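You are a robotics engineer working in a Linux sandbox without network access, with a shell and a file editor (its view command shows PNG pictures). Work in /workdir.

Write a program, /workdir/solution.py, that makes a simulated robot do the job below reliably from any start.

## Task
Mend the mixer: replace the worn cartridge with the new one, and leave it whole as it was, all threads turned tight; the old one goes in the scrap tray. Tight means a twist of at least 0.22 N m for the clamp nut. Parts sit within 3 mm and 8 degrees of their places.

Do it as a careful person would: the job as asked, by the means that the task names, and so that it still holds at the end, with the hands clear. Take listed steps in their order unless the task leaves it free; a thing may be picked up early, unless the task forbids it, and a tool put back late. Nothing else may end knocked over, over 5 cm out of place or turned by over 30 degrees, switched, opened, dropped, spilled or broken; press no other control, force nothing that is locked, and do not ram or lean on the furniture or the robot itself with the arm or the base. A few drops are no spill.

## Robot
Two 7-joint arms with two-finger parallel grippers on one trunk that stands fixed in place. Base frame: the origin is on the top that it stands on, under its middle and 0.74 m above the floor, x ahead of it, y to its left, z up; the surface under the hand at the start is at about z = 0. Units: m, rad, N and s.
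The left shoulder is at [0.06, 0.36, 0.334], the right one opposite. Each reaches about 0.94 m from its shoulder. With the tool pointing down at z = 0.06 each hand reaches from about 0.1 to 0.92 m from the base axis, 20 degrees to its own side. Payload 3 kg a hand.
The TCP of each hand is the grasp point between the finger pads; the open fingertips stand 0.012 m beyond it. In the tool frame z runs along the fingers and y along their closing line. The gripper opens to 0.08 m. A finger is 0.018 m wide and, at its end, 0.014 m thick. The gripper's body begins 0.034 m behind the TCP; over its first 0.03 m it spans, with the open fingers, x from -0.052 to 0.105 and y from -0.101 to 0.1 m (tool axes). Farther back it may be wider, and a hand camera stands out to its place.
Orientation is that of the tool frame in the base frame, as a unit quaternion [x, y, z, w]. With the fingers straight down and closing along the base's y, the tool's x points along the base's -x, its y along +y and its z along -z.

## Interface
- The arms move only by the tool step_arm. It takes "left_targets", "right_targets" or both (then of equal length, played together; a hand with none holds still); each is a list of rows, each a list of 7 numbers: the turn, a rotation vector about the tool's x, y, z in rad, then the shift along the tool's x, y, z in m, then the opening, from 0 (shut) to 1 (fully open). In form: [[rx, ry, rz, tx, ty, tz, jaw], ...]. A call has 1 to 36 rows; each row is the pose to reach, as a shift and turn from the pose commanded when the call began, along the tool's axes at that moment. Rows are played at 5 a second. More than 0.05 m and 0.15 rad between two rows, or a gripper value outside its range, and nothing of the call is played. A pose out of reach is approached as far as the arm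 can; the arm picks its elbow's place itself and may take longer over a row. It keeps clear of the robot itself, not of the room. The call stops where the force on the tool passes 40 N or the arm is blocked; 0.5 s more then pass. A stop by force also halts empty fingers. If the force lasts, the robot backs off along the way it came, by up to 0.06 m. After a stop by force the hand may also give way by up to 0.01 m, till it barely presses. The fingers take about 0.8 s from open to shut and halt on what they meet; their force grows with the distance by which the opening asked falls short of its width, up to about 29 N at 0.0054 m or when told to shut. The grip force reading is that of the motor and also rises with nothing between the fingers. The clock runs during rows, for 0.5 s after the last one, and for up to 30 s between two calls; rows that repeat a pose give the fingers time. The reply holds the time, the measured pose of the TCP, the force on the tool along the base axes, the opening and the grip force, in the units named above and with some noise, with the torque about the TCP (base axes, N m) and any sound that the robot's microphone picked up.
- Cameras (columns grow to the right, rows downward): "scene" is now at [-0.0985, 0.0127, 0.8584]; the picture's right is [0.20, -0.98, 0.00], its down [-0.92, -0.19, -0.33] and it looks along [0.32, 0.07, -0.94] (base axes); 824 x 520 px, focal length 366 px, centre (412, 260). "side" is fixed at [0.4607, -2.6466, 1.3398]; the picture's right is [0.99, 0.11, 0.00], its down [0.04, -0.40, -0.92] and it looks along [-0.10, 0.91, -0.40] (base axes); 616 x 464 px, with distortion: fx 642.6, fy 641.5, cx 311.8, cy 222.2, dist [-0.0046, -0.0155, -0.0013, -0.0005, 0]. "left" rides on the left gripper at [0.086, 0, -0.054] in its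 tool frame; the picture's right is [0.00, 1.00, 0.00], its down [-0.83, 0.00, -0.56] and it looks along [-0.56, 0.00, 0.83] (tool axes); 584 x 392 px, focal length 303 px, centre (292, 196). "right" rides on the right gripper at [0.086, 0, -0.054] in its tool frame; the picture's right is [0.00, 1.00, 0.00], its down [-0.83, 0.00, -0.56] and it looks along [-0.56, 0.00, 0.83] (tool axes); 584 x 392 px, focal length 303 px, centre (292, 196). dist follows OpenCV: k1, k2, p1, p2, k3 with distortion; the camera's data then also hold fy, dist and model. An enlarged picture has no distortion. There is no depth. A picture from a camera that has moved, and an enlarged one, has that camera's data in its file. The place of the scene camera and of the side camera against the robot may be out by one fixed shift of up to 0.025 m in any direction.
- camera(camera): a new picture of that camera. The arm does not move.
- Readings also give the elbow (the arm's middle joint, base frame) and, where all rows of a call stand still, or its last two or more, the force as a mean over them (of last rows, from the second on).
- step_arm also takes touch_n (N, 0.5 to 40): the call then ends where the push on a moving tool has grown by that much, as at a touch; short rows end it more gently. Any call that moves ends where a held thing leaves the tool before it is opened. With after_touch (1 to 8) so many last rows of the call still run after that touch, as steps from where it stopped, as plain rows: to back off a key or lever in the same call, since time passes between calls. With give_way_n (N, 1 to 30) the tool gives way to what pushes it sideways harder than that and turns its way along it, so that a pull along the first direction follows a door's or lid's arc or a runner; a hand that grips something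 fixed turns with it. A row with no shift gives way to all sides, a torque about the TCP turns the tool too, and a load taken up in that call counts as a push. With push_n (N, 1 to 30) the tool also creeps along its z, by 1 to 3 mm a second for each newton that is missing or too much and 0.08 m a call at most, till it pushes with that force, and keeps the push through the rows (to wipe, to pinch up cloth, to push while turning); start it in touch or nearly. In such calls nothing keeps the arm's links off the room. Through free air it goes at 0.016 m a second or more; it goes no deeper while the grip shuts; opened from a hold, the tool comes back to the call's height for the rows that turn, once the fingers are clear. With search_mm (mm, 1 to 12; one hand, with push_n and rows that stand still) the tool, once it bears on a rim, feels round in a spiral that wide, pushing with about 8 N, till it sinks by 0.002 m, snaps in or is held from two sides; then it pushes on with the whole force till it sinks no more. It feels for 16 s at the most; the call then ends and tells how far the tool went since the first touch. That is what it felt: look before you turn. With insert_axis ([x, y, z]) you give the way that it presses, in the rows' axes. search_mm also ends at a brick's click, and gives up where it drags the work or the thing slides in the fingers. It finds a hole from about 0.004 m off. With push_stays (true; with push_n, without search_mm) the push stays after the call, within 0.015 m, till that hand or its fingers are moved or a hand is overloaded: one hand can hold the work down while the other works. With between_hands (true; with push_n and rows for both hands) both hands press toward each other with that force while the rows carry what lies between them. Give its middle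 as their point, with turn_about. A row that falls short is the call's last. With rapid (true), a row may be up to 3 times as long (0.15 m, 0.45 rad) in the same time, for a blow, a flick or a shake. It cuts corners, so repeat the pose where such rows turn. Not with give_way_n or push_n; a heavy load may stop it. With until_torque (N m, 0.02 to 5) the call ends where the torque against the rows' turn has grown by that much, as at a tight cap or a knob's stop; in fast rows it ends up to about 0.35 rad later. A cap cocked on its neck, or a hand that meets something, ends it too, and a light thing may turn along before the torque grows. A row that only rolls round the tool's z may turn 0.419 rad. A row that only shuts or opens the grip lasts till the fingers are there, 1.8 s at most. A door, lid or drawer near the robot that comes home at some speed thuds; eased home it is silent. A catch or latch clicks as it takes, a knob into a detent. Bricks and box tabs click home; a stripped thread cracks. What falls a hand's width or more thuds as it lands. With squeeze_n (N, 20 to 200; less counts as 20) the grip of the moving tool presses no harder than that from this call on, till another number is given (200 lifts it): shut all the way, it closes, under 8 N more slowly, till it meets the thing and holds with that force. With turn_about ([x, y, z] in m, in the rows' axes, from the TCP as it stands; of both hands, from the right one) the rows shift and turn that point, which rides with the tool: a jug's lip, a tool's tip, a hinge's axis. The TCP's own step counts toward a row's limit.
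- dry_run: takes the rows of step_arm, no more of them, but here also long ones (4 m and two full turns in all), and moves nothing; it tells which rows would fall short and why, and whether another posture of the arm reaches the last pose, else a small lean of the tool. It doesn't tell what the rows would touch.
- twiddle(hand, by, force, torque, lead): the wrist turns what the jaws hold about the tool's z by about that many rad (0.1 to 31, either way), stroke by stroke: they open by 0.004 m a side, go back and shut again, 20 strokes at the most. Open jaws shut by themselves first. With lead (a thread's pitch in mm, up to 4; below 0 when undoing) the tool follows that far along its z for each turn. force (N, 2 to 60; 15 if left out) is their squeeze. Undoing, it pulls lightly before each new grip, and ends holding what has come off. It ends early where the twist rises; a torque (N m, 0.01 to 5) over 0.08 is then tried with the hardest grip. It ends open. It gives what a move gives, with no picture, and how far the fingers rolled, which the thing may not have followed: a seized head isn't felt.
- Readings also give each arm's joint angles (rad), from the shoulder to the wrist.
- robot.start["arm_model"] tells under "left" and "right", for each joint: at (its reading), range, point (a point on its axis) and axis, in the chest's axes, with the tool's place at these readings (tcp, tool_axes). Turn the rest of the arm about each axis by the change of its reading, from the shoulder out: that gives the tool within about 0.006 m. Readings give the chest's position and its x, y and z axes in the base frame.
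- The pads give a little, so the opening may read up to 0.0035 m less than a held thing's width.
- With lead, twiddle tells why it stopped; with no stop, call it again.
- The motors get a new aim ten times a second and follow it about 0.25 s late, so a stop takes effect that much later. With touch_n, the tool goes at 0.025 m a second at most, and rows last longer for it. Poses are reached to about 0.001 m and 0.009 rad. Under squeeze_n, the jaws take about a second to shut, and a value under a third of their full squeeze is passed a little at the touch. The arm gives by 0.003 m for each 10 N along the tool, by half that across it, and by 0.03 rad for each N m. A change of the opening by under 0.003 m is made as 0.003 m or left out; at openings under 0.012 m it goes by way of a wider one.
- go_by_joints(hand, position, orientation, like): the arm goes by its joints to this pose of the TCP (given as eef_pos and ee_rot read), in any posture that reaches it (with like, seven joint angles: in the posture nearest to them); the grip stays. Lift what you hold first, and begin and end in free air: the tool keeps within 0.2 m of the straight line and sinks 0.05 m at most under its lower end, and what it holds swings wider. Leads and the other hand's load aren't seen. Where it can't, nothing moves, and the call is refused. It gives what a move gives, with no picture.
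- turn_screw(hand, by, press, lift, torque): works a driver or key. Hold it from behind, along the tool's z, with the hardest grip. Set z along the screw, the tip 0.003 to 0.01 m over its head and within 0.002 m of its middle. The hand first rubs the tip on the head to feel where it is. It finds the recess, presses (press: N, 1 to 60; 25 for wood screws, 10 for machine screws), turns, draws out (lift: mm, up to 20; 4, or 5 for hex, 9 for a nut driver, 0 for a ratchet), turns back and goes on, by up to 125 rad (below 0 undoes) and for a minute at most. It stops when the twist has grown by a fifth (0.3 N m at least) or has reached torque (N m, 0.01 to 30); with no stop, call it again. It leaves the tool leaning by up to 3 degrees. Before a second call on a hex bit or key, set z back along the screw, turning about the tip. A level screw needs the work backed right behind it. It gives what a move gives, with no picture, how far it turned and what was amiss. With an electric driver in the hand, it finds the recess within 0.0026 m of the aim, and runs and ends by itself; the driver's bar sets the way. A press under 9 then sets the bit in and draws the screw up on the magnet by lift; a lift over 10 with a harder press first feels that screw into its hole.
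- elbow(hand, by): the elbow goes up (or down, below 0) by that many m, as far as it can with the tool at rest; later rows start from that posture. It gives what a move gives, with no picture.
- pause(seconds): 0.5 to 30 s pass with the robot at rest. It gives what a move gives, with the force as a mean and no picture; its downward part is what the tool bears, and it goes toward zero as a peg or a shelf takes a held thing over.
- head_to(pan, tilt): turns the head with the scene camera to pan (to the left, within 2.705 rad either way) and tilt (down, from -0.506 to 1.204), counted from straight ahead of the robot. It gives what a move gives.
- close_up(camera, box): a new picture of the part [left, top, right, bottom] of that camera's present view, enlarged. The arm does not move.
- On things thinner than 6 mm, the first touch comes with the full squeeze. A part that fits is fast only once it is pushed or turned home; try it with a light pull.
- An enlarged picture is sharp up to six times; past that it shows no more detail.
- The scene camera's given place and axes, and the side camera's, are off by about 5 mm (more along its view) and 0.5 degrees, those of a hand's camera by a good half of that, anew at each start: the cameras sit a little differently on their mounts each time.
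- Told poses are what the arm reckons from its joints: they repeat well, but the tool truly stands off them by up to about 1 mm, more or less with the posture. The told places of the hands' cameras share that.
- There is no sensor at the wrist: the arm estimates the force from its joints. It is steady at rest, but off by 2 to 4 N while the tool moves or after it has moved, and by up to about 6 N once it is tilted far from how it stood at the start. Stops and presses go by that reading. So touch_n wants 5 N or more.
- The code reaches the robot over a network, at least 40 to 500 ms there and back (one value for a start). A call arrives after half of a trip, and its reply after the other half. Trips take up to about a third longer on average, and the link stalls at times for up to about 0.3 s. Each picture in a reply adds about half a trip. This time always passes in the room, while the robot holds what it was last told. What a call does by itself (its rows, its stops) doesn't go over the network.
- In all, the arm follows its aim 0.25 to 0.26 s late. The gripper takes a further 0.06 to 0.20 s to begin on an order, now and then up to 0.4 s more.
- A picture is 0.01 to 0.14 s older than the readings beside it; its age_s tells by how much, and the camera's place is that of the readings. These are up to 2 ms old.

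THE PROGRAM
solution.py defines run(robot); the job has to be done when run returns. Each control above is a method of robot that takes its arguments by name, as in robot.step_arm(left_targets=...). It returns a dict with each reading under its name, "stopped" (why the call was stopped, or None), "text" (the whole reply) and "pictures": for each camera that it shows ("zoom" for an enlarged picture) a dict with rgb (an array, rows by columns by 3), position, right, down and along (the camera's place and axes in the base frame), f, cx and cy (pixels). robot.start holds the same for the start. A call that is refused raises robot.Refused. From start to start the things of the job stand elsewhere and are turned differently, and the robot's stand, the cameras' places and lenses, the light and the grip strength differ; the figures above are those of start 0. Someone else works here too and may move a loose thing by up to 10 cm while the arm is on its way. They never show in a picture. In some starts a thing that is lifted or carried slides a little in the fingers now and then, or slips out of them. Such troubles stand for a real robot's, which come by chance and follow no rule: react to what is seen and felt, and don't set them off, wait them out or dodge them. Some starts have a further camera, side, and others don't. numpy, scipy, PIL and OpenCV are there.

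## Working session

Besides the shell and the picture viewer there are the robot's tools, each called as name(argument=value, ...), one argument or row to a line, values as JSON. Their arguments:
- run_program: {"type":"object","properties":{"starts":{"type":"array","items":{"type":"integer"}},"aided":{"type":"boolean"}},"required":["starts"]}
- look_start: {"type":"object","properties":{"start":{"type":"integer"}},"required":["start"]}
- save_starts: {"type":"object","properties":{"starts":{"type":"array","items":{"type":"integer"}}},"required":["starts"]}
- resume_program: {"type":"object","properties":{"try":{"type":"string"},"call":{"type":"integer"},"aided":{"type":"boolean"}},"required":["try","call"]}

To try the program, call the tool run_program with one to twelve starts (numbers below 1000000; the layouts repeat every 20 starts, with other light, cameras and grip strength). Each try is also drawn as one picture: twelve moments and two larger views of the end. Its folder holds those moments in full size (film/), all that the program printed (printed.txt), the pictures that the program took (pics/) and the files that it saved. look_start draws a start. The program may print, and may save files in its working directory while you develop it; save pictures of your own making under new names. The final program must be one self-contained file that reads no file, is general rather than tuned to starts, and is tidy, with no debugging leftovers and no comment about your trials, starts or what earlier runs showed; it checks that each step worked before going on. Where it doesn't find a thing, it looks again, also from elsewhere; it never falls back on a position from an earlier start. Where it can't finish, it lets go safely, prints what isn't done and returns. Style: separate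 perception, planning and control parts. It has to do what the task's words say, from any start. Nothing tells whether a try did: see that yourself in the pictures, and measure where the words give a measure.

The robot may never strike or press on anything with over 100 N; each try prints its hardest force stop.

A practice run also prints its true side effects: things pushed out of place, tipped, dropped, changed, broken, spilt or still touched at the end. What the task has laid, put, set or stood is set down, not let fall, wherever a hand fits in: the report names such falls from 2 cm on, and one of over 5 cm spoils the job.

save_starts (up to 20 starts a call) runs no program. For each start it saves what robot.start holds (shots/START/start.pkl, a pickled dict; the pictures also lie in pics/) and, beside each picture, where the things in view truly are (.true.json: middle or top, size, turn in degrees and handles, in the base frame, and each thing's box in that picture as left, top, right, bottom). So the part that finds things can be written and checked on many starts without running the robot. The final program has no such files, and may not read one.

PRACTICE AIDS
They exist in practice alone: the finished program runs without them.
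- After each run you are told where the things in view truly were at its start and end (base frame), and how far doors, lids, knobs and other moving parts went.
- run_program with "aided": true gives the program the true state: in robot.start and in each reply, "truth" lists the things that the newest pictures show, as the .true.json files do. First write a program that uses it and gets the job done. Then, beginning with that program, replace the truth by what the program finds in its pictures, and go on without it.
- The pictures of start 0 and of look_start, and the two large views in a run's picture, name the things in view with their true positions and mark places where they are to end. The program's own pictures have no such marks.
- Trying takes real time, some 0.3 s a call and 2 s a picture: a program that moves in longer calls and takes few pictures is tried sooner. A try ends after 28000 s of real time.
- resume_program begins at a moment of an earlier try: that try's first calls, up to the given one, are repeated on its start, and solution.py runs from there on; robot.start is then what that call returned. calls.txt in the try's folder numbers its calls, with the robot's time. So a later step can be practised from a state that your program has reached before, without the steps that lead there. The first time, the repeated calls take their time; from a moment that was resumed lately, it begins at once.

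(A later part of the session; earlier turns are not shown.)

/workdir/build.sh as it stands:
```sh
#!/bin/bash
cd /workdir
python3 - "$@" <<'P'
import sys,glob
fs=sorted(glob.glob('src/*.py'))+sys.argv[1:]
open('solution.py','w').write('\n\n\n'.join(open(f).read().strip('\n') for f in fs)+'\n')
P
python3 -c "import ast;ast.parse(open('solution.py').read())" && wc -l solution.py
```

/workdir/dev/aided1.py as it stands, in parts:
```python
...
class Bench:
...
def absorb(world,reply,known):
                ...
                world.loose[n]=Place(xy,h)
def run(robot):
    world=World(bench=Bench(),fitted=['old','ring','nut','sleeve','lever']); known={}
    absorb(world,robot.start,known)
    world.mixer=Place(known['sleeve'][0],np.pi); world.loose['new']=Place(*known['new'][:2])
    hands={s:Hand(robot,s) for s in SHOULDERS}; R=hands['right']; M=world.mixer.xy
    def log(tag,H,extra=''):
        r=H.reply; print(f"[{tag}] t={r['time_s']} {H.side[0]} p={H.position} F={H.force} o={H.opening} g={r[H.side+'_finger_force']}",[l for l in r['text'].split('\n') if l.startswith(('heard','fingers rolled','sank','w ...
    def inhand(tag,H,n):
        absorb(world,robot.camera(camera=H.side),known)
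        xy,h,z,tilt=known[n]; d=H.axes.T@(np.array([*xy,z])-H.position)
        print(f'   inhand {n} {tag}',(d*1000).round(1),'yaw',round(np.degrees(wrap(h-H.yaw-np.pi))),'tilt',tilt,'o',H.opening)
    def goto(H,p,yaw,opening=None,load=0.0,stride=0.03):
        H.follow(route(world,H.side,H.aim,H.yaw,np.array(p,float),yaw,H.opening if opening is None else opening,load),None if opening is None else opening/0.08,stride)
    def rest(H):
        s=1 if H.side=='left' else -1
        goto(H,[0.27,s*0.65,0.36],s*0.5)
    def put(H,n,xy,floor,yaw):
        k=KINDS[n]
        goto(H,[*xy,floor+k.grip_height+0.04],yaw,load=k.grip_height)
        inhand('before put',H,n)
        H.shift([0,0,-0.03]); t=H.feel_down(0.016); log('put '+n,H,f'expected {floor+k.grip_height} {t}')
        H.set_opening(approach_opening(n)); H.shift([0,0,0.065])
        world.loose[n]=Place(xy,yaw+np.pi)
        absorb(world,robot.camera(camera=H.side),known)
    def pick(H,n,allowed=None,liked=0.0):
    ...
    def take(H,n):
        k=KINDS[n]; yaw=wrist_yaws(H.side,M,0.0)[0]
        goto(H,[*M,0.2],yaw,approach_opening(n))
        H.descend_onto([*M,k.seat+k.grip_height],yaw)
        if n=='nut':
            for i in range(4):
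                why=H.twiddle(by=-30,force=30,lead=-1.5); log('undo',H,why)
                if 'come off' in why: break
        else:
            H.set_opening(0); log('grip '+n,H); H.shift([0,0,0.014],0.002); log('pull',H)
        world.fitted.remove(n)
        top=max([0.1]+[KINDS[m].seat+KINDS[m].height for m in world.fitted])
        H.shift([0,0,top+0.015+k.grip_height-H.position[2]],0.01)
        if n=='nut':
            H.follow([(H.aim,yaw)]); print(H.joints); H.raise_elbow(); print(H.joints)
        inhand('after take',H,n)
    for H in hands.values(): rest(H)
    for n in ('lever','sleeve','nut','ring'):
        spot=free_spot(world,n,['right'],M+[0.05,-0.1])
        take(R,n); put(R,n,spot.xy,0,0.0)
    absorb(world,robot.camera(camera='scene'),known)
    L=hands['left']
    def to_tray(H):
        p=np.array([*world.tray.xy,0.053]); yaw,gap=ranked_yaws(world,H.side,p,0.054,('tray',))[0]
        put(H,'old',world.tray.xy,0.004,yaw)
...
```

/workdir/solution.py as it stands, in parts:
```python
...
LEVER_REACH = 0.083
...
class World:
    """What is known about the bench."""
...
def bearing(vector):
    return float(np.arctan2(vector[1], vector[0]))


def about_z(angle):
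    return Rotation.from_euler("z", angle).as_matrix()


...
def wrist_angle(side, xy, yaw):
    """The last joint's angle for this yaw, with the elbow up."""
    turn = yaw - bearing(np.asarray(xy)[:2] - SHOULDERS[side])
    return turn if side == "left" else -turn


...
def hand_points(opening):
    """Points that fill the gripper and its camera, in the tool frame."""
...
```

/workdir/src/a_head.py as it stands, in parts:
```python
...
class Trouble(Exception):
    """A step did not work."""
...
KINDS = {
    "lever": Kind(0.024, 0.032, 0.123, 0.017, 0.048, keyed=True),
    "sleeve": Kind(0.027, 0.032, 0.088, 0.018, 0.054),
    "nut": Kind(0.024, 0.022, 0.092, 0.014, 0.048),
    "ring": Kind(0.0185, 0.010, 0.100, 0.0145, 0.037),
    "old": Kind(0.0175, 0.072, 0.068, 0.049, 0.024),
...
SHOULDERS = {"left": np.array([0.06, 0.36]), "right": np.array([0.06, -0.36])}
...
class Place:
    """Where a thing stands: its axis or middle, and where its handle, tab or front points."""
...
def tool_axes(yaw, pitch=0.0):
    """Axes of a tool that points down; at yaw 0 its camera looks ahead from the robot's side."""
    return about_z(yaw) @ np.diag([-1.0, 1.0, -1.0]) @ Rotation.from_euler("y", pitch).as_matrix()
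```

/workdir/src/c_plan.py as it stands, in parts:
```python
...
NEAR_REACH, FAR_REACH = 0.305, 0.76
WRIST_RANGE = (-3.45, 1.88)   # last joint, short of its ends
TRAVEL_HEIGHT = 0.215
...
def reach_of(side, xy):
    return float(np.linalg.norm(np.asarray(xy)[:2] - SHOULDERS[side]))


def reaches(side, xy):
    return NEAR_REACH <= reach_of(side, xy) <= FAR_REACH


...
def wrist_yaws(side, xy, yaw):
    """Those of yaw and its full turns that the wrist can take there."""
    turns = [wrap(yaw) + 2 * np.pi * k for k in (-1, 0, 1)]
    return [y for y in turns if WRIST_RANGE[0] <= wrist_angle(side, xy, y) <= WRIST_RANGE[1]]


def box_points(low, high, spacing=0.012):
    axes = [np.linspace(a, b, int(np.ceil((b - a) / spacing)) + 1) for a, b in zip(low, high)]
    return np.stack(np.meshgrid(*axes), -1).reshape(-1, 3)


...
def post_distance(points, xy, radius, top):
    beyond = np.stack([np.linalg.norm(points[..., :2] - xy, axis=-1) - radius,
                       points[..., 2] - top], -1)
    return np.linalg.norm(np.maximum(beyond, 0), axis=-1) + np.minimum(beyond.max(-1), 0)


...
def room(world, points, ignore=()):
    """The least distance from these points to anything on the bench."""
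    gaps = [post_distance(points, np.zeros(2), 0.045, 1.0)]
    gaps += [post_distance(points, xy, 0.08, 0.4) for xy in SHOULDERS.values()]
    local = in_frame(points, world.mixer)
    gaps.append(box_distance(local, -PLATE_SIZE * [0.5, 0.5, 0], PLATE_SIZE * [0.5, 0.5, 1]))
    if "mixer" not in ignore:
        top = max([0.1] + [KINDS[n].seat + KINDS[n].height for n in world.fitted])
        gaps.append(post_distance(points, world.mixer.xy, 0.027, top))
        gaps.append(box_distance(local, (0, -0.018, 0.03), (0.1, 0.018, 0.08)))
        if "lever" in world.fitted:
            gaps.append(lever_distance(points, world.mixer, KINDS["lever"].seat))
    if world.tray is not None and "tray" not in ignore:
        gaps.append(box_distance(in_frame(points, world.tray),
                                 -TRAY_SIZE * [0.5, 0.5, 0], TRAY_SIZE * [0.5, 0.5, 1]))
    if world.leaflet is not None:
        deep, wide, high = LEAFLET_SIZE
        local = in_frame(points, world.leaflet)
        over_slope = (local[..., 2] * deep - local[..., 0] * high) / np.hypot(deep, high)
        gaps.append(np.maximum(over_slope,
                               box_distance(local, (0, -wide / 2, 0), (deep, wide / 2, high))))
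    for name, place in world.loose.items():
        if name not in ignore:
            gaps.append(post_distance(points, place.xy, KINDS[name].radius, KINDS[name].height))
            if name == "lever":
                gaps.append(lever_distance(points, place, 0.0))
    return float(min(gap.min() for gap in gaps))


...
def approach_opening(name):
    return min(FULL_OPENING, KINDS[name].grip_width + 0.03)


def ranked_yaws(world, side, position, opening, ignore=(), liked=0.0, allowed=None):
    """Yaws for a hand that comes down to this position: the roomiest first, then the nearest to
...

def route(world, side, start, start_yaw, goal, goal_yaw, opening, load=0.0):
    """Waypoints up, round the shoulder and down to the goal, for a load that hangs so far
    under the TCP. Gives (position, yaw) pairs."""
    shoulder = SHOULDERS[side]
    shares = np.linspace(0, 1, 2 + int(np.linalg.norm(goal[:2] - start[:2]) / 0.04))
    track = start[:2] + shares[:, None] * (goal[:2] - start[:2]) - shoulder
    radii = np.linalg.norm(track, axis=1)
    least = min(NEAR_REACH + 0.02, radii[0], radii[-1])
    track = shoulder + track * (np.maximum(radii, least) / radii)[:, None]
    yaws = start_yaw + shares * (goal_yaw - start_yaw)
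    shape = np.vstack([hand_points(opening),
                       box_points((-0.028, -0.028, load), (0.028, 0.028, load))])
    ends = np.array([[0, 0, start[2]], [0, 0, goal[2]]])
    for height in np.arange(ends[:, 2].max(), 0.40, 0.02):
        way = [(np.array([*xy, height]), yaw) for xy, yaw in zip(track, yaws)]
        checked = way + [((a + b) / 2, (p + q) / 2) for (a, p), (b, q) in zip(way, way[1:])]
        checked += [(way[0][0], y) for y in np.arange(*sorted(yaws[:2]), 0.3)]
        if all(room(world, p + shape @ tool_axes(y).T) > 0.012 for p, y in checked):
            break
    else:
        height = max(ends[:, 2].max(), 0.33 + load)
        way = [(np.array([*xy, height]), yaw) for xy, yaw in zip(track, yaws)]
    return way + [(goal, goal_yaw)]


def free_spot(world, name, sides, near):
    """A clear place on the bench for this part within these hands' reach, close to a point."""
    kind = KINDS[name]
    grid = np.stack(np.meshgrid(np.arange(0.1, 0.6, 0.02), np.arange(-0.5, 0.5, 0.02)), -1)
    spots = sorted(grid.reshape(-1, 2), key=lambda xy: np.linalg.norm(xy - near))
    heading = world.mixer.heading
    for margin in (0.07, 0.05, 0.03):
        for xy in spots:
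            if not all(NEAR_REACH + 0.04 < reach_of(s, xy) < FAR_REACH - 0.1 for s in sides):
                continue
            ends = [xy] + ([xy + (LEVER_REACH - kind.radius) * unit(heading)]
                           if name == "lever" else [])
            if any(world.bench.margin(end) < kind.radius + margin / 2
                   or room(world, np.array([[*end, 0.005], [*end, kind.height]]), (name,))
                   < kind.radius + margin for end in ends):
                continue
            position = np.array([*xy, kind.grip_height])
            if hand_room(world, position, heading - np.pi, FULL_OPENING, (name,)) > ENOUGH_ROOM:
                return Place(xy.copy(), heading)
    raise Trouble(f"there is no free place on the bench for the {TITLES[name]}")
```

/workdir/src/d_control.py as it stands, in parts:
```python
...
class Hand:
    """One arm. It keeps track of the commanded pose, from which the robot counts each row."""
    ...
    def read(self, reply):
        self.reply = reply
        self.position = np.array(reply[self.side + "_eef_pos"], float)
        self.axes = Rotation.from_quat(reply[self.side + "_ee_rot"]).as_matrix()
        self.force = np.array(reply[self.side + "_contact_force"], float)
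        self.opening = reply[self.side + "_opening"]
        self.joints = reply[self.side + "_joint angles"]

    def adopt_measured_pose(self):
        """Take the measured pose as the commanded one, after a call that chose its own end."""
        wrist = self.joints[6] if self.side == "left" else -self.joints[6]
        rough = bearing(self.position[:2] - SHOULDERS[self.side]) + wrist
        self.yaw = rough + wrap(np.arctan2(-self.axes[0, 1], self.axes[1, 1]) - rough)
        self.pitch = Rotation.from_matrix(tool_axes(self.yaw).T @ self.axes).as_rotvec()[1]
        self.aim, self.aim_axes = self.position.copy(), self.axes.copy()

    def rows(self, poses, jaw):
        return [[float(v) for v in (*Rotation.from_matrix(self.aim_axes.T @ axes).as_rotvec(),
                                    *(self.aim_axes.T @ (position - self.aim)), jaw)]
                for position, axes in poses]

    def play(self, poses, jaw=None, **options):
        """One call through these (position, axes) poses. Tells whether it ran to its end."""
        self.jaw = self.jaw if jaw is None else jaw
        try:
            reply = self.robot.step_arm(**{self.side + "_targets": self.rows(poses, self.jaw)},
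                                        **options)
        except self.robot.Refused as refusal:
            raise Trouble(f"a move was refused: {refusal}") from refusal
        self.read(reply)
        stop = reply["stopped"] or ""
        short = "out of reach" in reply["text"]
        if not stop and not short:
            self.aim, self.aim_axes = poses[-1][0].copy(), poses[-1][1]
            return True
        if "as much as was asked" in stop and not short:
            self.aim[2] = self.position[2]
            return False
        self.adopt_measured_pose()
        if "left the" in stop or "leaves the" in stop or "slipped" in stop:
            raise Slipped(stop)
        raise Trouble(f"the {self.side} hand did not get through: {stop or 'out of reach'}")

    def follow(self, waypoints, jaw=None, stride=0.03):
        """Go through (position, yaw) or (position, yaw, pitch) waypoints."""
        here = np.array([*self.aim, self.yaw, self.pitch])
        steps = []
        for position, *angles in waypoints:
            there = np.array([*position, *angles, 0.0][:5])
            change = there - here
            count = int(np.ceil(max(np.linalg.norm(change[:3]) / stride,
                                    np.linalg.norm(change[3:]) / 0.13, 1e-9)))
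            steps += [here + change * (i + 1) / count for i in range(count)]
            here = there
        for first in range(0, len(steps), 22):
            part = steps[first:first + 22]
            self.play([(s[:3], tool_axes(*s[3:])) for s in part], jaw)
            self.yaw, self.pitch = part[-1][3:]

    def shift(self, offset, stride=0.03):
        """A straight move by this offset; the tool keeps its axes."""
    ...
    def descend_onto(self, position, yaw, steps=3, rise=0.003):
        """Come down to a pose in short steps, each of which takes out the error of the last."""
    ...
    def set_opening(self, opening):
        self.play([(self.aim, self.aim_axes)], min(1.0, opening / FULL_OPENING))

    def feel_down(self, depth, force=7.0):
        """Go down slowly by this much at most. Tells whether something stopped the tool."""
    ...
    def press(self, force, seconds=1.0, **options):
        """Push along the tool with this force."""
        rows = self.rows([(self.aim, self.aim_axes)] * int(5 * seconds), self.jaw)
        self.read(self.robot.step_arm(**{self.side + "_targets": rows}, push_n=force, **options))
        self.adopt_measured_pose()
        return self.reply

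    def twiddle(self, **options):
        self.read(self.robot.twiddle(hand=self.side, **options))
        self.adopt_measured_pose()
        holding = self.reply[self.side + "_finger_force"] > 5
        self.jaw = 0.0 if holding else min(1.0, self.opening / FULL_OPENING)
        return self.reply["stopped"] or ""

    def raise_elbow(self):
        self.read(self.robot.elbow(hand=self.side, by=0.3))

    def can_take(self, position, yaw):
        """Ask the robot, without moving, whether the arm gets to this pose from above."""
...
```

```bash
cd /workdir; python3 - <<'E'
s=open('dev/aided1.py').read()
head=s[:s.index("    for H in hands.values(): rest(H)")]
body='''
    def recover(H,n,e):
        log('SLIP '+n,H,str(e)[:40]); robot.pause(seconds=2)
        known.pop(n,None)
        absorb(world,robot.camera(camera='scene'),known); absorb(world,robot.camera(camera=H.side),known)
        H.set_opening(0.08); H.shift([0,0,max(0.001,0.22-H.position[2])]); rest(H)
        absorb(world,robot.camera(camera='scene'),known)
        print('  LANDED',n,known.get(n))
        if n not in known or known[n][3]>10: raise Trouble('not upright')
        if known[n][2]>0.05:
            if n not in world.fitted: world.fitted.append(n)
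        else: world.loose[n]=Place(*known[n][:2])
    for H in hands.values(): rest(H)
    for n in ('lever','sleeve','nut','ring'):
        while n in world.fitted:
            spot=free_spot(world,n,['right'],M+[0.05,-0.1])
            try: take(R,n); put(R,n,spot.xy,0,0.0)
            except Slipped as e: recover(R,n,e)
    absorb(world,robot.camera(camera='scene'),known)
    L=hands['left']
    def to_tray(H):
        p=np.array([*world.tray.xy,0.053]); yaw,gap=ranked_yaws(world,H.side,p,0.054,('tray',))[0]; print('tray gap',gap)
        put(H,'old',world.tray.xy,0.004,yaw)
    while 'old' in world.fitted or np.linalg.norm(world.loose['old'].xy-world.tray.xy)>0.035:
        src=M if 'old' in world.fitted else world.loose['old'].xy
        both=[H for H in (R,L) if reaches(H.side,src) and reaches(H.side,world.tray.xy)]
        H=both[0] if both else (R if reaches('right',src) else L)
        rest(L if H is R else R)
        try:
            (take if 'old' in world.fitted else pick)(H,'old')
            if both: to_tray(H)
            else: put(H,'old',free_spot(world,'old',['right','left'],world.tray.xy).xy,0,0.0)
        except Slipped as e: recover(H,'old',e)
    rest(L)
    absorb(world,robot.camera(camera='scene'),known)
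    def fit(n):
        k=KINDS[n]
        if n=='new': rel=pick(R,n,liked=lambda pl:pl.heading-np.pi,allowed=lambda pl:[pl.heading-np.pi+a for a in np.radians(np.arange(0,360,10)) if wrist_yaws('right',M,a)])
        elif n=='lever': rel=pick(R,n,liked=lambda pl:pl.heading-np.pi,allowed=lambda pl:[pl.heading-np.pi,pl.heading])
        else: pick(R,n); rel=np.pi
        yaw=wrist_yaws('right',M,np.pi-rel)[0]
        top=max([0.1]+[KINDS[m].seat+KINDS[m].height for m in world.fitted])
        goto(R,[*M,top+0.015+k.grip_height],yaw,load=k.grip_height)
        inhand('before fit',R,n)
        entry={'new':0.1,'ring':0.123,'nut':0.111,'sleeve':0.116,'lever':0.140}[n]
        R.descend_onto([*M,entry+0.002+k.grip_height],yaw); log('entry '+n,R)
        t=R.feel_down(entry+0.002-k.seat+0.004); log('in '+n,R,f'foot {R.position[2]-k.grip_height:.4f} seat {k.seat} {t}')
        if n in('sleeve','lever'):
            for f in (15,22,30):
                R.press(f); log(f'press {f}',R,f'foot {R.position[2]-k.grip_height:.4f}')
                if 'heard' in R.reply['text']: break
        if n=='nut':
            for i in range(4):
                why=R.twiddle(by=30,force=30,lead=1.5,torque=0.4); log('tighten',R,why)
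                if why: break
        R.set_opening(approach_opening(n)); world.fitted.append(n)
        R.shift([0,0,0.2-R.position[2]])
        if n=='nut': R.follow([(R.aim,0.0)]); R.raise_elbow()
        absorb(world,robot.camera(camera='right'),known); print('   now',n,known[n])
    for n in ('new','ring','nut','sleeve','lever'):
        while n not in world.fitted:
            H=R if reaches('right',world.loose[n].xy) else L
            try:
                if H is R: fit(n)
                else: rest(R); pick(L,n); spot=free_spot(world,n,['right','left'],M); put(L,n,spot.xy,0,0.0); rest(L)
            except Slipped as e: recover(H,n,e)
    print(R.can_take(np.array([0.1,0.2,0.05]),0.0))
    print(R.can_take(np.array([0.3,-0.1,0.1]),1.0))
    rest(R)
'''
s=head+body
s=s.replace("    def rest(H):\n        s=1 if H.side=='left' else -1\n","    def rest(H):\n        s=1 if H.side=='left' else -1\n        if abs(H.aim[1])>0.62: return\n")
s=s.replace("def run(robot):\n","def run(robot):\n    np.set_printoptions(suppress=True,precision=4)\n    try: run1(robot)\n    except Trouble as e: print('TROUBLE',e)\n    print('.'*1500)\ndef run1(robot):\n")
s=s.replace("    print('.'*1500)\n","")
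open('dev/aided1.py','w').write(s)
E
./build.sh dev/aided1.py
```

```text
538 solution.py
```

run_program(
  starts=[0],
  aided=true,
)

```text
start 0: the program ran to its end; ended at 175 s after 52 calls; force stops 0; side effects: mx nut is still touched; picture: runs/013_start0/film.png
truly, at the start (base frame, m): new cartridge middle [0.147, 0.134, 0.036], turned 20.0 degrees; cover sleeve middle [0.282, 0.0, 0.104], turned -90.0 degrees; mixer lever middle [0.252, 0.0, 0.139], turned -90.0 degrees; scrap tray top [0.168, -0.143, 0.004], turned -115.0 degrees; mixer leaflet middle [0.551, -0.066, 0.133], turned -91.0 degrees
truly, at the end (base frame, m): new cartridge middle [0.147, 0.134, 0.036], turned 20.0 degrees; pressure ring middle [0.282, 0.0, 0.105], turned -90.0 degrees; clamp nut middle [0.219, 0.261, 0.085], turned 90.0 degrees; cover sleeve middle [0.42, -0.38, 0.016], turned -90.0 degrees; mixer lever middle [0.31, 0.161, 0.016], turned -90.0 degrees; worn cartridge middle [0.28, 0.0, 0.104], turned -90.0 degrees; scrap tray top [0.168, -0.143, 0.004], turned -115.0 degrees; scrap tray middle [0.168, -0.143, 0.014], turned -115.0 degrees
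[grip lever] t=27.8 r p=[ 0.283 -0.     0.14 ] F=[-1.6  1.5 -1.7] o=0.048 g=29.0 [] 
[pull] t=29.8 r p=[0.2825 0.     0.1541] F=[-0.9  1.7 -3.2] o=0.048 g=28.6 ['heard: pop'] 
   inhand lever after take [ 0.7  0.2 16.8] yaw 0 tilt 0 o 0.048
   inhand lever before put [ 1.   0.1 17.2] yaw 0 tilt 0 o 0.048
[put lever] t=37.6 r p=[0.3403 0.1608 0.0168] F=[-1.2  1.5  0.4] o=0.048 g=28.8 [] expected 0.017 True
[grip sleeve] t=48.6 r p=[ 0.2825 -0.0002  0.106 ] F=[ 0.4 -2.9  0.4] o=0.0537 g=29.0 [] 
[pull] t=50.5 r p=[0.2821 0.0002 0.1202] F=[ 0.1 -0.2 -1.6] o=0.0537 g=28.9 ['heard: pop'] 
   inhand sleeve after take [ 0.1 -0.1 17.8] yaw 0 tilt 0 o 0.054
   inhand sleeve before put [-0.2 -0.1 17.5] yaw 0 tilt 0 o 0.054
[put sleeve] t=61.7 r p=[ 0.42  -0.38   0.018] F=[0.1 1.3 1.1] o=0.054 g=28.9 [] expected 0.018 True
[undo] t=140.4 r p=[0.2818 0.0002 0.111 ] F=[ 0.5  1.8 -1.5] o=0.0717 g=0.1 ['fingers rolled: -17.628'] 
[undo] t=157.7 r p=[ 0.2823 -0.0006  0.1166] F=[-0.7  1.2 -2.5] o=0.0478 g=29.6 ['fingers rolled: -3.142'] it has come off its thread and is still held
[-1.211, 0.124, 2.203, 2.648, -0.18, 0.572, 1.145]
[-1.213, 0.126, 2.203, 2.648, -0.182, 0.572, 1.143]
   inhand nut after take [ 0.1  0.4 15. ] yaw -180 tilt 0 o 0.048
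TROUBLE the right hand did not get through: out of reach
```

```bash
cd /workdir; cat > dev/probe.py <<'E'
import pickle
def run(robot):
    hands={s:Hand(robot,s) for s in SHOULDERS}
    for H in hands.values():
        s=1 if H.side=='left' else -1
        H.follow([([0.45,s*0.4,0.38],0),([0.27,s*0.65,0.36],s*0.5)])
    robot.camera(camera='scene')
    rng=np.random.default_rng(0); out=[]
    for side,s in (('right',1),('left',-1)):
        H=hands[side]
        H.follow([([0.45,-s*0.4,0.36],0),([0.33,s*0.05,0.34],s*0.5)])
        for i in range(350):
            while True:
                xy=np.array([rng.uniform(0.03,0.33),s*rng.uniform(-0.2,0.42)])
                if 0.27<reach_of(side,xy)<0.8 and np.linalg.norm(xy)>0.06 and np.linalg.norm(xy-[0.06,s*0.36])>0.12: break
            z=rng.choice([0.015,0.05,0.12,0.22]); ys=wrist_yaws(side,xy,rng.uniform(-np.pi,np.pi))
            if not ys: continue
            yaw=ys[0]; p=np.array([*xy,z])
            poses=[(H.aim,tool_axes(H.yaw+(yaw-H.yaw)*k)) for k in (0.25,0.5,0.75,1)]+[(np.array([0.33,s*0.05,z]),tool_axes(yaw)),(p,tool_axes(yaw))]
            r=robot.dry_run(**{side+'_targets':H.rows(poses,1.0)})
            out.append((side,p,yaw,r['text']))
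            if i<3: print(p,yaw,r)
        H.follow([([0.45,-s*0.4,0.38],0),([0.27,-s*0.65,0.36],-s*0.5)])
    pickle.dump(out,open('probe.pkl','wb'))
E
./build.sh dev/probe.py
```

```text
421 solution.py
```

run_program(
  starts=[0],
)

```text
start 0: the program ran to its end; ended at 69 s after 608 calls; force stops 0; side effects: none; picture: runs/014_start0/film.png
truly, at the start (base frame, m): new cartridge middle [0.147, 0.134, 0.036], turned 20.0 degrees; cover sleeve middle [0.282, 0.0, 0.104], turned -90.0 degrees; mixer lever middle [0.252, 0.0, 0.139], turned -90.0 degrees; scrap tray top [0.168, -0.143, 0.004], turned -115.0 degrees; mixer leaflet middle [0.551, -0.066, 0.133], turned -91.0 degrees
truly, at the end (base frame, m): new cartridge middle [0.147, 0.134, 0.036], turned 20.0 degrees; cover sleeve middle [0.282, 0.0, 0.104], turned -90.0 degrees; mixer lever middle [0.252, 0.0, 0.139], turned -90.0 degrees; scrap tray top [0.168, -0.143, 0.004], turned -115.0 degrees
[ 0.22108851 -0.03273224  0.05      ] 3.2454388503050664 {'stopped': None, 'text': 'every row is in reach', 'every row is in reach': '', 'pictures': {}}
[0.27398107 0.36590846 0.015     ] 0.6700123395200417 {'stopped': None, 'text': 'every row is in reach', 'every row is in reach': '', 'pictures': {}}
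[0.24884897 0.13704749 0.12      ] 1.9845664104768632 {'stopped': None, 'text': 'every row is in reach', 'every row is in reach': '', 'pictures': {}}
[ 0.30401524 -0.30395436  0.12      ] -3.9956063768131127 {'stopped': None, 'text': "left hand would fall short: row 4, 5, 6 (row 4: the arm would meet the robot's body; short by 0.0 m and 0.489 rad; another posture of the arm reaches the last pose)", 'left hand would fall short': "row 4, 5, 6 (row 4: the arm would meet the robot's body; short by 0.0 m and 0.489 rad; another posture of the arm reaches the last pose)", 'pictures': {}}
[ 0.2673977  -0.09185531  0.015     ] 0.33788829406978316 {'stopped': None, 'text': 'every row is in reach', 'every row is in reach': '', 'pictures': {}}
[ 0.19543227 -0.18342731  0.12      ] 0.5126184630776955 {'stopped': None, 'text': 'every row is in reach', 'every row is in reach': '', 'pictures': {}}
```

```bash
cd /workdir; python3 - <<'E'
import pickle,re,collections,numpy as np
import solution as S
out=pickle.load(open('runs/014_start0/probe.pkl','rb'))
c=collections.Counter()
rows=[]
for side,p,yaw,t in out:
    m=re.search(r'fall short: row ([\d, ]+) \(row \d+: ([^;]*);',t)
    why='ok' if not m else m.group(2)+(' [last]' if m.group(1).strip()=='6' else ' [early]')
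    c[side,why]+=1
    pts=p+S.hand_points(0.08)@S.tool_axes(yaw).T
    other=S.SHOULDERS['left' if side=='right' else 'right']
    dp=np.linalg.norm(pts[:,:2],axis=1).min(); do=np.linalg.norm(pts[:,:2]-other,axis=1).min()
    rows.append((side,why,dp,do,p,yaw,S.reach_of(side,p),S.wrist_angle(side,p,yaw)))
print(c)
for key,idx,oth in (('pole',2,3),('arm',3,2)):
  for z in (0.015,0.05,0.12,0.22):
    r=sorted([(round(x[idx]*1000),'.' if x[1]=='ok' else 'X') for x in rows if x[4][2]==z and 'early' not in x[1] and x[oth]>(0.16 if key=='pole' else 0.1) and x[idx]<(0.11 if key=='pole' else 0.17)])
    print(key,z,' '.join(f'{a}{b}' for a,b in r))
print([(x[0][0],x[1][-22:],round(x[7],2)) for x in rows if 'early' in x[1]][:40])
print([(x[0][0],x[1],x[4].round(2),round(x[6],3),round(x[7],2)) for x in rows if 'last' in x[1] and x[2]>0.09 and x[3]>0.15])
E
```

```text
Counter({('right', 'ok'): 212, ('left', 'ok'): 193, ('right', "the arm would meet the robot's body [early]"): 53, ('left', "the arm would meet the robot's body [early]"): 50, ('left', "the arm would meet the robot's body [last]"): 30, ('right', "the arm would meet the robot's body [last]"): 22, ('left', 'the arm would meet the other arm [last]'): 21, ('right', 'the arm would meet the other arm [last]'): 16})
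pole 0.015 1X 6X 10X 19. 29X 29X 30. 31. 34X 35. 39. 47. 53. 65. 74. 81. 81. 81. 83. 86. 93. 99.
pole 0.05 4X 7X 13X 15. 15X 16X 27. 30. 33X 36X 37. 37X 39. 40X 42. 45. 48. 48. 49. 62. 63. 67. 69. 72. 79. 82. 84. 88. 89. 90. 96. 96. 100. 108. 110.
pole 0.12 3. 7. 7. 7X 8X 9. 9. 12. 14X 20. 24. 24. 28. 33. 33. 34. 39. 41. 43. 45. 55X 56. 57. 64X 71. 78. 78. 79.
pole 0.22 3. 3X 4. 5. 6. 6X 10. 11. 15. 16. 20. 23. 41X 42. 44. 44. 47. 49X 52. 53. 56. 56. 58. 59. 62. 67. 68. 70. 71. 76. 81. 86. 86. 87. 94. 94. 102. 105.
arm 0.015 39X 41X 44X 56X 67X 73X 73X 78X 80X 85X 89. 91X 92X 94. 96. 97X 100X 101. 104. 104. 110. 113. 113. 118. 119. 119. 121. 127. 127. 136. 136. 147. 153. 160. 162. 169. 170.
arm 0.05 41X 53X 54X 60X 61X 69X 70X 77X 85X 96. 99. 103. 104. 111. 112. 116. 120. 129. 135. 136. 139. 143. 145. 146. 149. 149. 151. 155. 155. 155. 155. 155. 156. 158. 161. 166.
arm 0.12 24X 51X 55X 56X 59X 60X 67X 67X 71. 72X 72X 80X 85X 87X 88. 88. 96X 96X 97. 106. 107. 108X 112. 114X 122. 123X 127. 131X 136. 145. 150. 153. 165.
arm 0.22 15X 18X 22X 28X 28X 38X 51X 59X 78X 81X 89X 95. 101X 105X 114X 119. 122. 126. 142. 142. 142X 143X 147. 148. 149. 149. 156. 159. 164. 167. 168.
[('r', "e robot's body [early]", -2.17), ('r', "e robot's body [early]", -2.93), ('r', "e robot's body [early]", -2.84), ('r', "e robot's body [early]", -3.4), ('r', "e robot's body [early]", -2.64), ('r', "e robot's body [early]", -3.05), ('r', "e robot's body [early]", -3.03), ('r', "e robot's body [early]", -2.67), ('r', "e robot's body [early]", -2.87), ('r', "e robot's body [early]", -2.8), ('r', "e robot's body [early]", -3.28), ('r', "e robot's body [early]", -3.32), ('r', "e robot's body [early]", -3.08), ('r', "e robot's body [early]", -2.94), ('r', "e robot's body [early]", -2.47), ('r', "e robot's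 body [early]", -2.53), ('r', "e robot's body [early]", -2.89), ('r', "e robot's body [early]", -2.68), ('r', "e robot's body [early]", -3.12), ('r', "e robot's body [early]", -2.82), ('r', "e robot's body [early]", -3.07), ('r', "e robot's body [early]", -2.6), ('r', "e robot's body [early]", -2.68), ('r', "e robot's body [early]", -2.62), ('r', "e robot's body [early]", -2.92), ('r', "e robot's body [early]", -2.9), ('r', "e robot's body [early]", -2.85), ('r', "e robot's body [early]", -2.72), ('r', "e robot's body [early]", -2.93), ('r', "e robot's body [early]", -3.0), ('r', "e robot's body [early]", -3.18), ('r', "e robot's body [early]", -2.87), ('r', "e robot's body [early]", -3.38), ('r', "e robot's body [early]", -3.41), ('r', "e robot's body [early]", -3.04), ('r', "e robot's body [early]", -2.77), ('r', "e robot's body [early]", -2.5), ('r', "e robot's body [early]", -2.53), ('r', "e robot's body [early]", -2.55), ('r', "e robot's body [early]", -2.51)]
[]
```

```bash
cd /workdir
python3 - <<'E'
s=open('src/c_plan.py').read()
s=s.replace("WRIST_RANGE = (-3.45, 1.88)   # last joint, short of its ends","WRIST_RANGE = (-2.0, 1.85)   # last joint, as far as the elbow stays up")
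s=s.replace("""    gaps += [post_distance(points, xy, 0.08, 0.4) for xy in SHOULDERS.values()]
""","""    for xy in SHOULDERS.values():
        gaps.append(post_distance(points, xy, 0.095, 0.45))
        gaps.append(np.maximum(post_distance(points, xy, 0.13, 0.45), 0.22 - points[..., 2]))
""").replace("np.zeros(2), 0.045, 1.0","np.zeros(2), 0.05, 1.0")
s=s.replace("    return float(min(gap.min() for gap in gaps))","    return np.min([gap.min(-1) for gap in gaps], 0)")
s=s.replace('''"""The least distance from these points to anything on the bench."""''','''"""The least distance from a cloud of points (or from each of several) to anything."""''')
a=s.index("def route("); b=s.index("def free_spot(")
s=s[:a]+'''def route(world, side, start, start_yaw, goal, goal_yaw, opening, load=None):
    """Waypoints (position, yaw) to the goal: straight as seen from above, but for a bend round the
    arm's own shoulder, and as high as the things on the way ask. load: points of a held part."""
    shoulder = SHOULDERS[side]
    count = 2 + int(max(np.linalg.norm(goal[:2] - start[:2]) / 0.015,
                        abs(goal_yaw - start_yaw) / 0.13))
    shares = np.linspace(0, 1, count)
    track = start[:2] + shares[:, None] * (goal[:2] - start[:2]) - shoulder
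    radii = np.linalg.norm(track, axis=1)
    least = min(NEAR_REACH + 0.02, radii[0], radii[-1])
    track = shoulder + track * (np.maximum(radii, least) / radii)[:, None]
    yaws = start_yaw + shares * (goal_yaw - start_yaw)
    heights = np.unique([start[2], goal[2], *np.arange(min(start[2], goal[2]), 0.42, 0.02)])
    shape = hand_points(opening) if load is None else np.vstack([hand_points(opening), load])
    lifts = heights[:, None, None] * [0, 0, 1]
    gaps = np.array([room(world, [*xy, 0] + shape @ tool_axes(yaw).T + lifts)
                     for xy, yaw in zip(track, yaws)])
    toll = 0.02 * heights + 20 * np.maximum(0.03 - gaps, 0) + 1000 * np.maximum(0.008 - gaps, 0)
    summed = np.cumsum(toll, 1)
    low, high = np.minimum.outer(*[np.arange(len(heights))] * 2), \\
        np.maximum.outer(*[np.arange(len(heights))] * 2)
    climb = np.abs(heights[:, None] - heights)
    cost = np.where(heights == start[2], 0.0, np.inf)
    came_from = []
    for station in range(count):
        passed = summed[station][high] - summed[station][low] + toll[station][low]
        totals = cost[:, None] + passed + climb
        came_from.append(totals.argmin(0))
        cost = totals.min(0)
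    level, way = int(np.flatnonzero(heights == goal[2])[0]), []
    for station in reversed(range(count)):
        way.append((np.array([*track[station], heights[level]]), yaws[station]))
        level = came_from[station][level]
        way.append((np.array([*track[station], heights[level]]), yaws[station]))
    return way[::-1]


def load_points(name, heading=0.0):
    """Points of a held part in the tool frame; heading counts from the tool's x."""
    kind = KINDS[name]
    foot, radius = kind.grip_height, kind.radius
    points = box_points((-radius, -radius, foot), (radius, radius, foot))
    if name == "lever":
        handle = box_points((0, -0.012, foot - 0.02), (LEVER_REACH, 0.012, foot - 0.02))
        points = np.vstack([points, handle @ about_z(heading)])
    return points


'''+s[b:]
open('src/c_plan.py','w').write(s)
s=open('src/d_control.py').read()
a=s.index("        here = np.array([*self.aim, self.yaw, self.pitch])"); b=s.index("        for first in range(0, len(steps), 22):")
s=s[:a]+'''        corners = np.array([[*self.aim, self.yaw, self.pitch]]
                           + [[*position, *angles, 0.0][:5] for position, *angles in waypoints])
        legs = np.diff(corners, axis=0)
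        rows_due = np.maximum(np.linalg.norm(legs[:, :3], axis=1) / stride,
                              np.linalg.norm(legs[:, 3:], axis=1) / 0.13)
        marks = np.concatenate([[0.0], np.cumsum(rows_due + 1e-9)])
        samples = np.linspace(0, marks[-1], int(np.ceil(marks[-1])) + 1)[1:]
        steps = np.stack([np.interp(samples, marks, column) for column in corners.T], 1)
'''+s[b:]
a=s.index("    def raise_elbow(self):")
s=s[:a]+'''    def straighten(self, yaw):
        """Turn to this yaw on the spot and bring the elbow back over the line of reach."""
        turn = bearing(self.aim[:2] - SHOULDERS[self.side])
        posture = [turn if self.side == "right" else -turn, 0.0, 0.0, 2.5, 0.0, 0.9,
                   wrist_angle(self.side, self.aim, yaw)]
        quaternion = Rotation.from_matrix(tool_axes(yaw)).as_quat()
        self.read(self.robot.go_by_joints(hand=self.side, position=[float(v) for v in self.aim],
                                          orientation=[float(v) for v in quaternion],
                                          like=[float(v) for v in posture]))
        self.adopt_measured_pose()

    def can_follow(self, waypoints):
        """Ask the robot, without moving, whether the arm gets through these waypoints."""
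        picks = np.unique(np.linspace(0, len(waypoints) - 1, 30).round().astype(int))
        poses = [(waypoints[i][0], tool_axes(*waypoints[i][1:])) for i in picks]
        reply = self.robot.dry_run(**{self.side + "_targets": self.rows(poses, self.jaw)})
        return "fall short" not in reply["text"]
'''
s=s.replace('''        if "left the" in stop or "leaves the" in stop or "slipped" in stop:''','''        if "left the tool" in stop:''')
s=s.replace("{stop or 'out of reach'}","{stop or reply['text'].split('out of reach')[1].splitlines()[0]}")
open('src/d_control.py','w').write(s)
s=open('dev/aided1.py').read()
s=s.replace("load=0.0,stride","load=None,stride").replace("load=k.grip_height","load=load_points(n)")
s=s.replace("H.follow([(H.aim,yaw)]); print(H.joints); H.raise_elbow(); print(H.joints)","print(H.joints); H.follow([(H.aim,yaw)]); print(H.joints)")
s=s.replace("try: take(R,n); put(R,n,spot.xy,0,0.0)","try:\n                take(R,n); put(R,n,spot.xy,0,0.0)\n                if n=='nut': R.shift([0,0,0.13]); R.straighten(0.0); log('straight',R,R.joints)")
s=s.replace("if n=='nut': R.follow([(R.aim,0.0)]); R.raise_elbow()","if n=='nut': print(R.joints); R.shift([0,0,0.03]); R.straighten(0.0); log('straight',R,R.joints)")
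s=s.replace("    print(R.can_take(np.array([0.1,0.2,0.05]),0.0))\n    print(R.can_take(np.array([0.3,-0.1,0.1]),1.0))\n","")
s=s.replace("    def log(tag,H,extra=''):","    import builtins; LOG=open('log.txt','w')\n    def print(*a): builtins.print(*a,file=LOG,flush=True)\n    def log(tag,H,extra=''):")
open('dev/aided1.py','w').write(s)
E
./build.sh dev/aided1.py; python3 - <<'E'
import solution as S, numpy as np, time
w=S.World(mixer=S.Place(np.array([0.282,0]),np.pi),leaflet=S.Place(np.array([0.455,-0.066]),0),fitted=['old','ring'])
t=time.time();way=S.route(w,'right',np.array([0.3,-0.2,0.06]),0,np.array([0.26,0.2,0.06]),0.5,0.05,S.load_points('nut'));print(time.time()-t)
print([(round(p[1],2),round(p[2],2)) for p,y in way[::3]].__repr__().replace('np.float64',''))
E
```

```text
569 solution.py
0.33870577812194824
[((-0.2), (0.06)), ((-0.19), (0.06)), ((-0.16), (0.14)), ((-0.14), (0.14)), ((-0.11), (0.14)), ((-0.1), (0.18)), ((-0.07), (0.2)), ((-0.05), (0.2)), ((-0.02), (0.2)), ((-0.01), (0.2)), ((0.02), (0.2)), ((0.04), (0.2)), ((0.07), (0.2)), ((0.08), (0.18)), ((0.11), (0.18)), ((0.13), (0.14)), ((0.16), (0.14)), ((0.17), (0.06)), ((0.2), (0.06))]
```

run_program(
  starts=[0,1,2,3],
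  aided=true,
)

```text
start 0: the program ran to its end; ended at 209 s after 73 calls; force stops 0; side effects: none; picture: runs/015_start0/film.png
truly, at the start (base frame, m): new cartridge middle [0.147, 0.134, 0.036], turned 20.0 degrees; cover sleeve middle [0.282, 0.0, 0.104], turned -90.0 degrees; mixer lever middle [0.252, 0.0, 0.139], turned -90.0 degrees; scrap tray top [0.168, -0.143, 0.004], turned -115.0 degrees; mixer leaflet middle [0.551, -0.066, 0.133], turned -91.0 degrees
truly, at the end (base frame, m): 
TROUBLE not upright

start 1: the program ran to its end; ended at 237 s after 86 calls; force stops 0; side effects: mx old is still touched; picture: runs/015_start1/film.png
truly, at the start (base frame, m): new cartridge middle [0.174, -0.03, 0.036], turned -22.0 degrees; cover sleeve middle [0.182, 0.1, 0.104], turned -90.0 degrees; mixer lever middle [0.152, 0.1, 0.139], turned -90.0 degrees; scrap tray top [0.101, -0.131, 0.004], turned -89.0 degrees; mixer leaflet middle [0.406, 0.104, 0.133], turned -101.0 degrees
truly, at the end (base frame, m): new cartridge middle [0.174, -0.03, 0.036], turned -22.0 degrees; pressure ring middle [0.519, -0.299, 0.005], turned -90.0 degrees; clamp nut middle [0.521, -0.439, 0.011], turned 90.0 degrees; cover sleeve middle [0.42, -0.36, 0.016], turned -90.0 degrees; mixer lever middle [0.37, -0.24, 0.016], turned -90.0 degrees; worn cartridge middle [0.18, 0.099, 0.151], turned -90.0 degrees; scrap tray top [0.101, -0.131, 0.004], turned -89.0 degrees; mixer leaflet middle [0.406, 0.104, 0.133], turned -101.0 degrees; scrap tray middle [0.101, -0.131, 0.014], turned -89.0 degrees
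TROUBLE there is no free place on the bench for the worn cartridge

start 2: the program ran to its end; ended at 582 s after 204 calls; force stops 2, the hardest at 40 N; side effects: none; picture: runs/015_start2/film.png
truly, at the start (base frame, m): new cartridge middle [0.385, 0.057, 0.036], turned 131.0 degrees; cover sleeve middle [0.282, 0.1, 0.104], turned -90.0 degrees; mixer lever middle [0.252, 0.1, 0.139], turned -90.0 degrees; scrap tray top [0.156, -0.042, 0.004], turned -124.0 degrees; mixer leaflet middle [0.589, 0.048, 0.133], turned -88.0 degrees
truly, at the end (base frame, m): new cartridge middle [0.281, 0.1, 0.104], turned -88.0 degrees; cover sleeve middle [0.282, 0.1, 0.104], turned -90.0 degrees; mixer lever middle [0.475, -0.126, 0.016], turned 4.0 degrees; worn cartridge middle [0.126, -0.048, 0.04], turned 53.0 degrees; scrap tray top [0.125, -0.048, 0.004], turned -118.0 degrees; mixer leaflet middle [0.601, 0.049, 0.133], turned -85.0 degrees; scrap tray middle [0.125, -0.048, 0.014], turned -118.0 degrees
TROUBLE the right hand did not get through: stopped in row 2 (right hand): the force on the tool passed its limit at 40 N (the readings are from after the stop); the commanded pose is now the measured one

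start 3: the program ran to its end; ended at 478 s after 205 calls; force stops 0; side effects: none; picture: runs/015_start3/film.png
truly, at the start (base frame, m): new cartridge middle [0.276, 0.172, 0.036], turned -100.0 degrees; cover sleeve middle [0.232, 0.05, 0.104], turned -90.0 degrees; mixer lever middle [0.202, 0.05, 0.139], turned -90.0 degrees; scrap tray top [0.336, -0.133, 0.004], turned -75.0 degrees; mixer leaflet middle [0.574, 0.127, 0.133], turned -84.0 degrees
truly, at the end (base frame, m): new cartridge middle [0.23, 0.05, 0.104], turned -90.0 degrees; cover sleeve middle [0.232, 0.05, 0.104], turned -90.0 degrees; mixer lever middle [0.202, 0.05, 0.139], turned -90.0 degrees; worn cartridge middle [0.334, -0.133, 0.04], turned -90.0 degrees; scrap tray top [0.336, -0.133, 0.004], turned -75.0 degrees; scrap tray middle [0.336, -0.133, 0.014], turned -75.0 degrees; mixer leaflet middle [0.574, 0.127, 0.133], turned -84.0 degrees
  MOVED lever [ 0.4008 -0.3   ] [ 0.342 -0.286] 0
TROUBLE the right hand did not get through: , approached as far as the arm can: row 1 (row 1: the arm would meet the robot's body; short by 0.004 m and 0.0 rad)
```

```bash
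cd /workdir; echo 0; tail -9 runs/015_start0/log.txt | cut -c1-200; echo 2; grep -v "^\[grip\|^\[pull\|^\[entry" runs/015_start2/log.txt | cut -c1-210 | tail -n +12
```

```text
0
   inhand nut after take [-0.5  0.1 14.5] yaw 0 tilt 0 o 0.048
   inhand nut before put [-0.2 -0.  15.3] yaw 0 tilt 0 o 0.048
[put nut] t=177.2 r p=[ 0.3596 -0.1397  0.0143] F=[0.3 2.6 1.1] o=0.048 g=28.8 [] expected 0.014 True
[straight] t=183.7 r p=[ 0.3601 -0.1402  0.2093] F=[1.3 2.  0.9] o=0.078 g=0.0 [] [0.613, -0.33, 0.021, 2.779, 0.014, 0.693, 0.62]
[grip ring] t=191.1 r p=[ 0.2814 -0.0004  0.114 ] F=[0.3 1.1 0.1] o=0.0362 g=28.8 [] 
[pull] t=193.0 r p=[ 0.2814 -0.0007  0.1282] F=[-1.3  0.6  0. ] o=0.0362 g=28.5 [] 
   inhand ring after take [-1.2 -0.2 14.1] yaw 0 tilt 0 o 0.0362
[SLIP ring] t=197.4 r p=[ 0.3441 -0.1255  0.1417] F=[-1.4  1.9  0.3] o=0.0123 g=0.0 ['heard: thud'] stopped in row 8 (right hand): the held 
  LANDED ring None
2
[undo] t=303.6 r p=[0.2817 0.0992 0.1268] F=[-0.8  1.4 -2.4] o=0.0478 g=30.6 ['fingers rolled: -7.679'] it has come off its thread and is still held
[-0.246, 0.716, 1.386, 2.295, -0.925, 0.935, -3.419]
[0.469, 0.176, 0.642, 2.358, -0.178, 0.648, 1.241]
   inhand nut after take [ 1.2  0.3 25.7] yaw -2 tilt 1 o 0.0478
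   inhand nut before put [ 1.   0.2 25.9] yaw -3 tilt 1 o 0.0478
[put nut] t=321.4 r p=[ 0.3614 -0.1801  0.025 ] F=[-0.2 -0.9  1.1] o=0.0477 g=30.7 [] expected 0.014 True
[straight] t=327.4 r p=[ 0.36   -0.1801  0.22  ] F=[0.8 0.5 0.8] o=0.0777 g=0.0 [] [0.52, -0.433, 0.023, 2.836, 0.012, 0.737, 0.532]
   inhand ring after take [-0.4  0.6 14.3] yaw 0 tilt 0 o 0.0361
   inhand ring before put [-0.5  0.  14.7] yaw 0 tilt 0 o 0.0361
[put ring] t=346.2 r p=[0.28   0.2608 0.0145] F=[-0.7  0.7  0.3] o=0.0361 g=31.3 [] expected 0.0145 True
   inhand old after take [ 0.6  0.3 49.2] yaw 3 tilt 0 o 0.0231
tray gap 0.02288532946692863
   inhand old before put [ 0.1 -0.5 49. ] yaw 3 tilt 0 o 0.0231
[put old] t=371.9 r p=[ 0.1245 -0.0478  0.0536] F=[0.  1.6 1.5] o=0.0231 g=31.7 [] expected 0.053000000000000005 True
[pick new] t=385.5 r p=[0.3835 0.056  0.0487] F=[-2.   2.2  0.1] o=0.023 g=31.1 [] gap 0.021 yaw 0.19
   inhand new after pick [-0.4  0.6 48.8] yaw -149 tilt 0 o 0.023
   inhand new before fit [ 0.4 -0.8 51.4] yaw -148 tilt 0 o 0.023
[in new] t=401.9 r p=[0.281  0.1003 0.119 ] F=[-1.5  1.6  0.7] o=0.023 g=30.9 [] foot 0.0700 seat 0.068 True
   now new (array([0.2815, 0.1001]), np.float64(-3.1066860685499065), 0.068, 0)
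[pick ring] t=417.1 r p=[0.2799 0.2611 0.0143] F=[0.1 2.3 0.6] o=0.0361 g=31.1 [] gap 0.030 yaw 0.00
   inhand ring after pick [-0.4  0.  13.9] yaw 0 tilt 0 o 0.0361
   inhand ring before fit [ 0.   0.6 13.9] yaw 1 tilt 0 o 0.0361
[in ring] t=429.3 r p=[0.282  0.1004 0.1143] F=[1.1 1.3 1.5] o=0.0361 g=30.6 [] foot 0.0998 seat 0.1 True
   now ring (array([0.282, 0.101]), np.float64(-3.12413936106985), 0.1, 0)
[pick nut] t=442.0 r p=[ 0.3609 -0.1798  0.0146] F=[-0.6  0.5  1.3] o=0.0481 g=31.1 [] gap 0.022 yaw 0.00
   inhand nut after pick [-0.3  0.  13.9] yaw -2 tilt 0 o 0.0481
   inhand nut before fit [-0.4  0.3 13.7] yaw -2 tilt 0 o 0.0481
[in nut] t=454.2 r p=[0.2821 0.0996 0.1107] F=[ 0.9 -0.1 -0.5] o=0.0481 g=30.6 [] foot 0.0967 seat 0.092 True
[tighten] t=516.5 r p=[0.2817 0.1    0.1067] F=[-0.4  1.5  0.7] o=0.0729 g=0.0 ['fingers rolled: 16.406'] 
[tighten] t=541.5 r p=[0.2818 0.0996 0.1059] F=[ 0.3  1.4 -1.1] o=0.0724 g=0.1 ['fingers rolled: 2.234'] the twist at the wrist rose to the torque asked for
[0.642, 0.093, 0.482, 2.344, -0.087, 0.717, 0.134]
[straight] t=547.2 r p=[0.2816 0.0995 0.2297] F=[ 0.3  0.7 -0.1] o=0.0784 g=0.0 [] [0.649, 0.03, 0.473, 2.325, -0.023, 0.791, 1.138]
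   now nut (array([0.282, 0.1  ]), np.float64(-3.2114058236695664), 0.092, 0)
[pick sleeve] t=556.6 r p=[ 0.2998 -0.0596  0.0183] F=[-0.8 -0.5  0.7] o=0.054 g=31.2 [] gap 0.026 yaw 0.00
   inhand sleeve after pick [-0.4  0.5 18.3] yaw 0 tilt 0 o 0.054
   inhand sleeve before fit [-0.4 -0.4 18.5] yaw 0 tilt 1 o 0.054
[in sleeve] t=569.1 r p=[0.2822 0.1    0.1072] F=[-1.5 -0.1  0.3] o=0.054 g=31.1 [] foot 0.0892 seat 0.088 True
[press 15] t=570.8 r p=[0.2822 0.1003 0.1068] F=[-2.3 -3.1 14.3] o=0.054 g=31.1 [] foot 0.0888
[press 22] t=572.5 r p=[0.2821 0.0997 0.1061] F=[-5.  -5.9 21.1] o=0.054 g=31.6 ['heard: snap'] foot 0.0881
   now sleeve (array([0.282, 0.1  ]), np.float64(-3.141592653589793), 0.088, 0)
```

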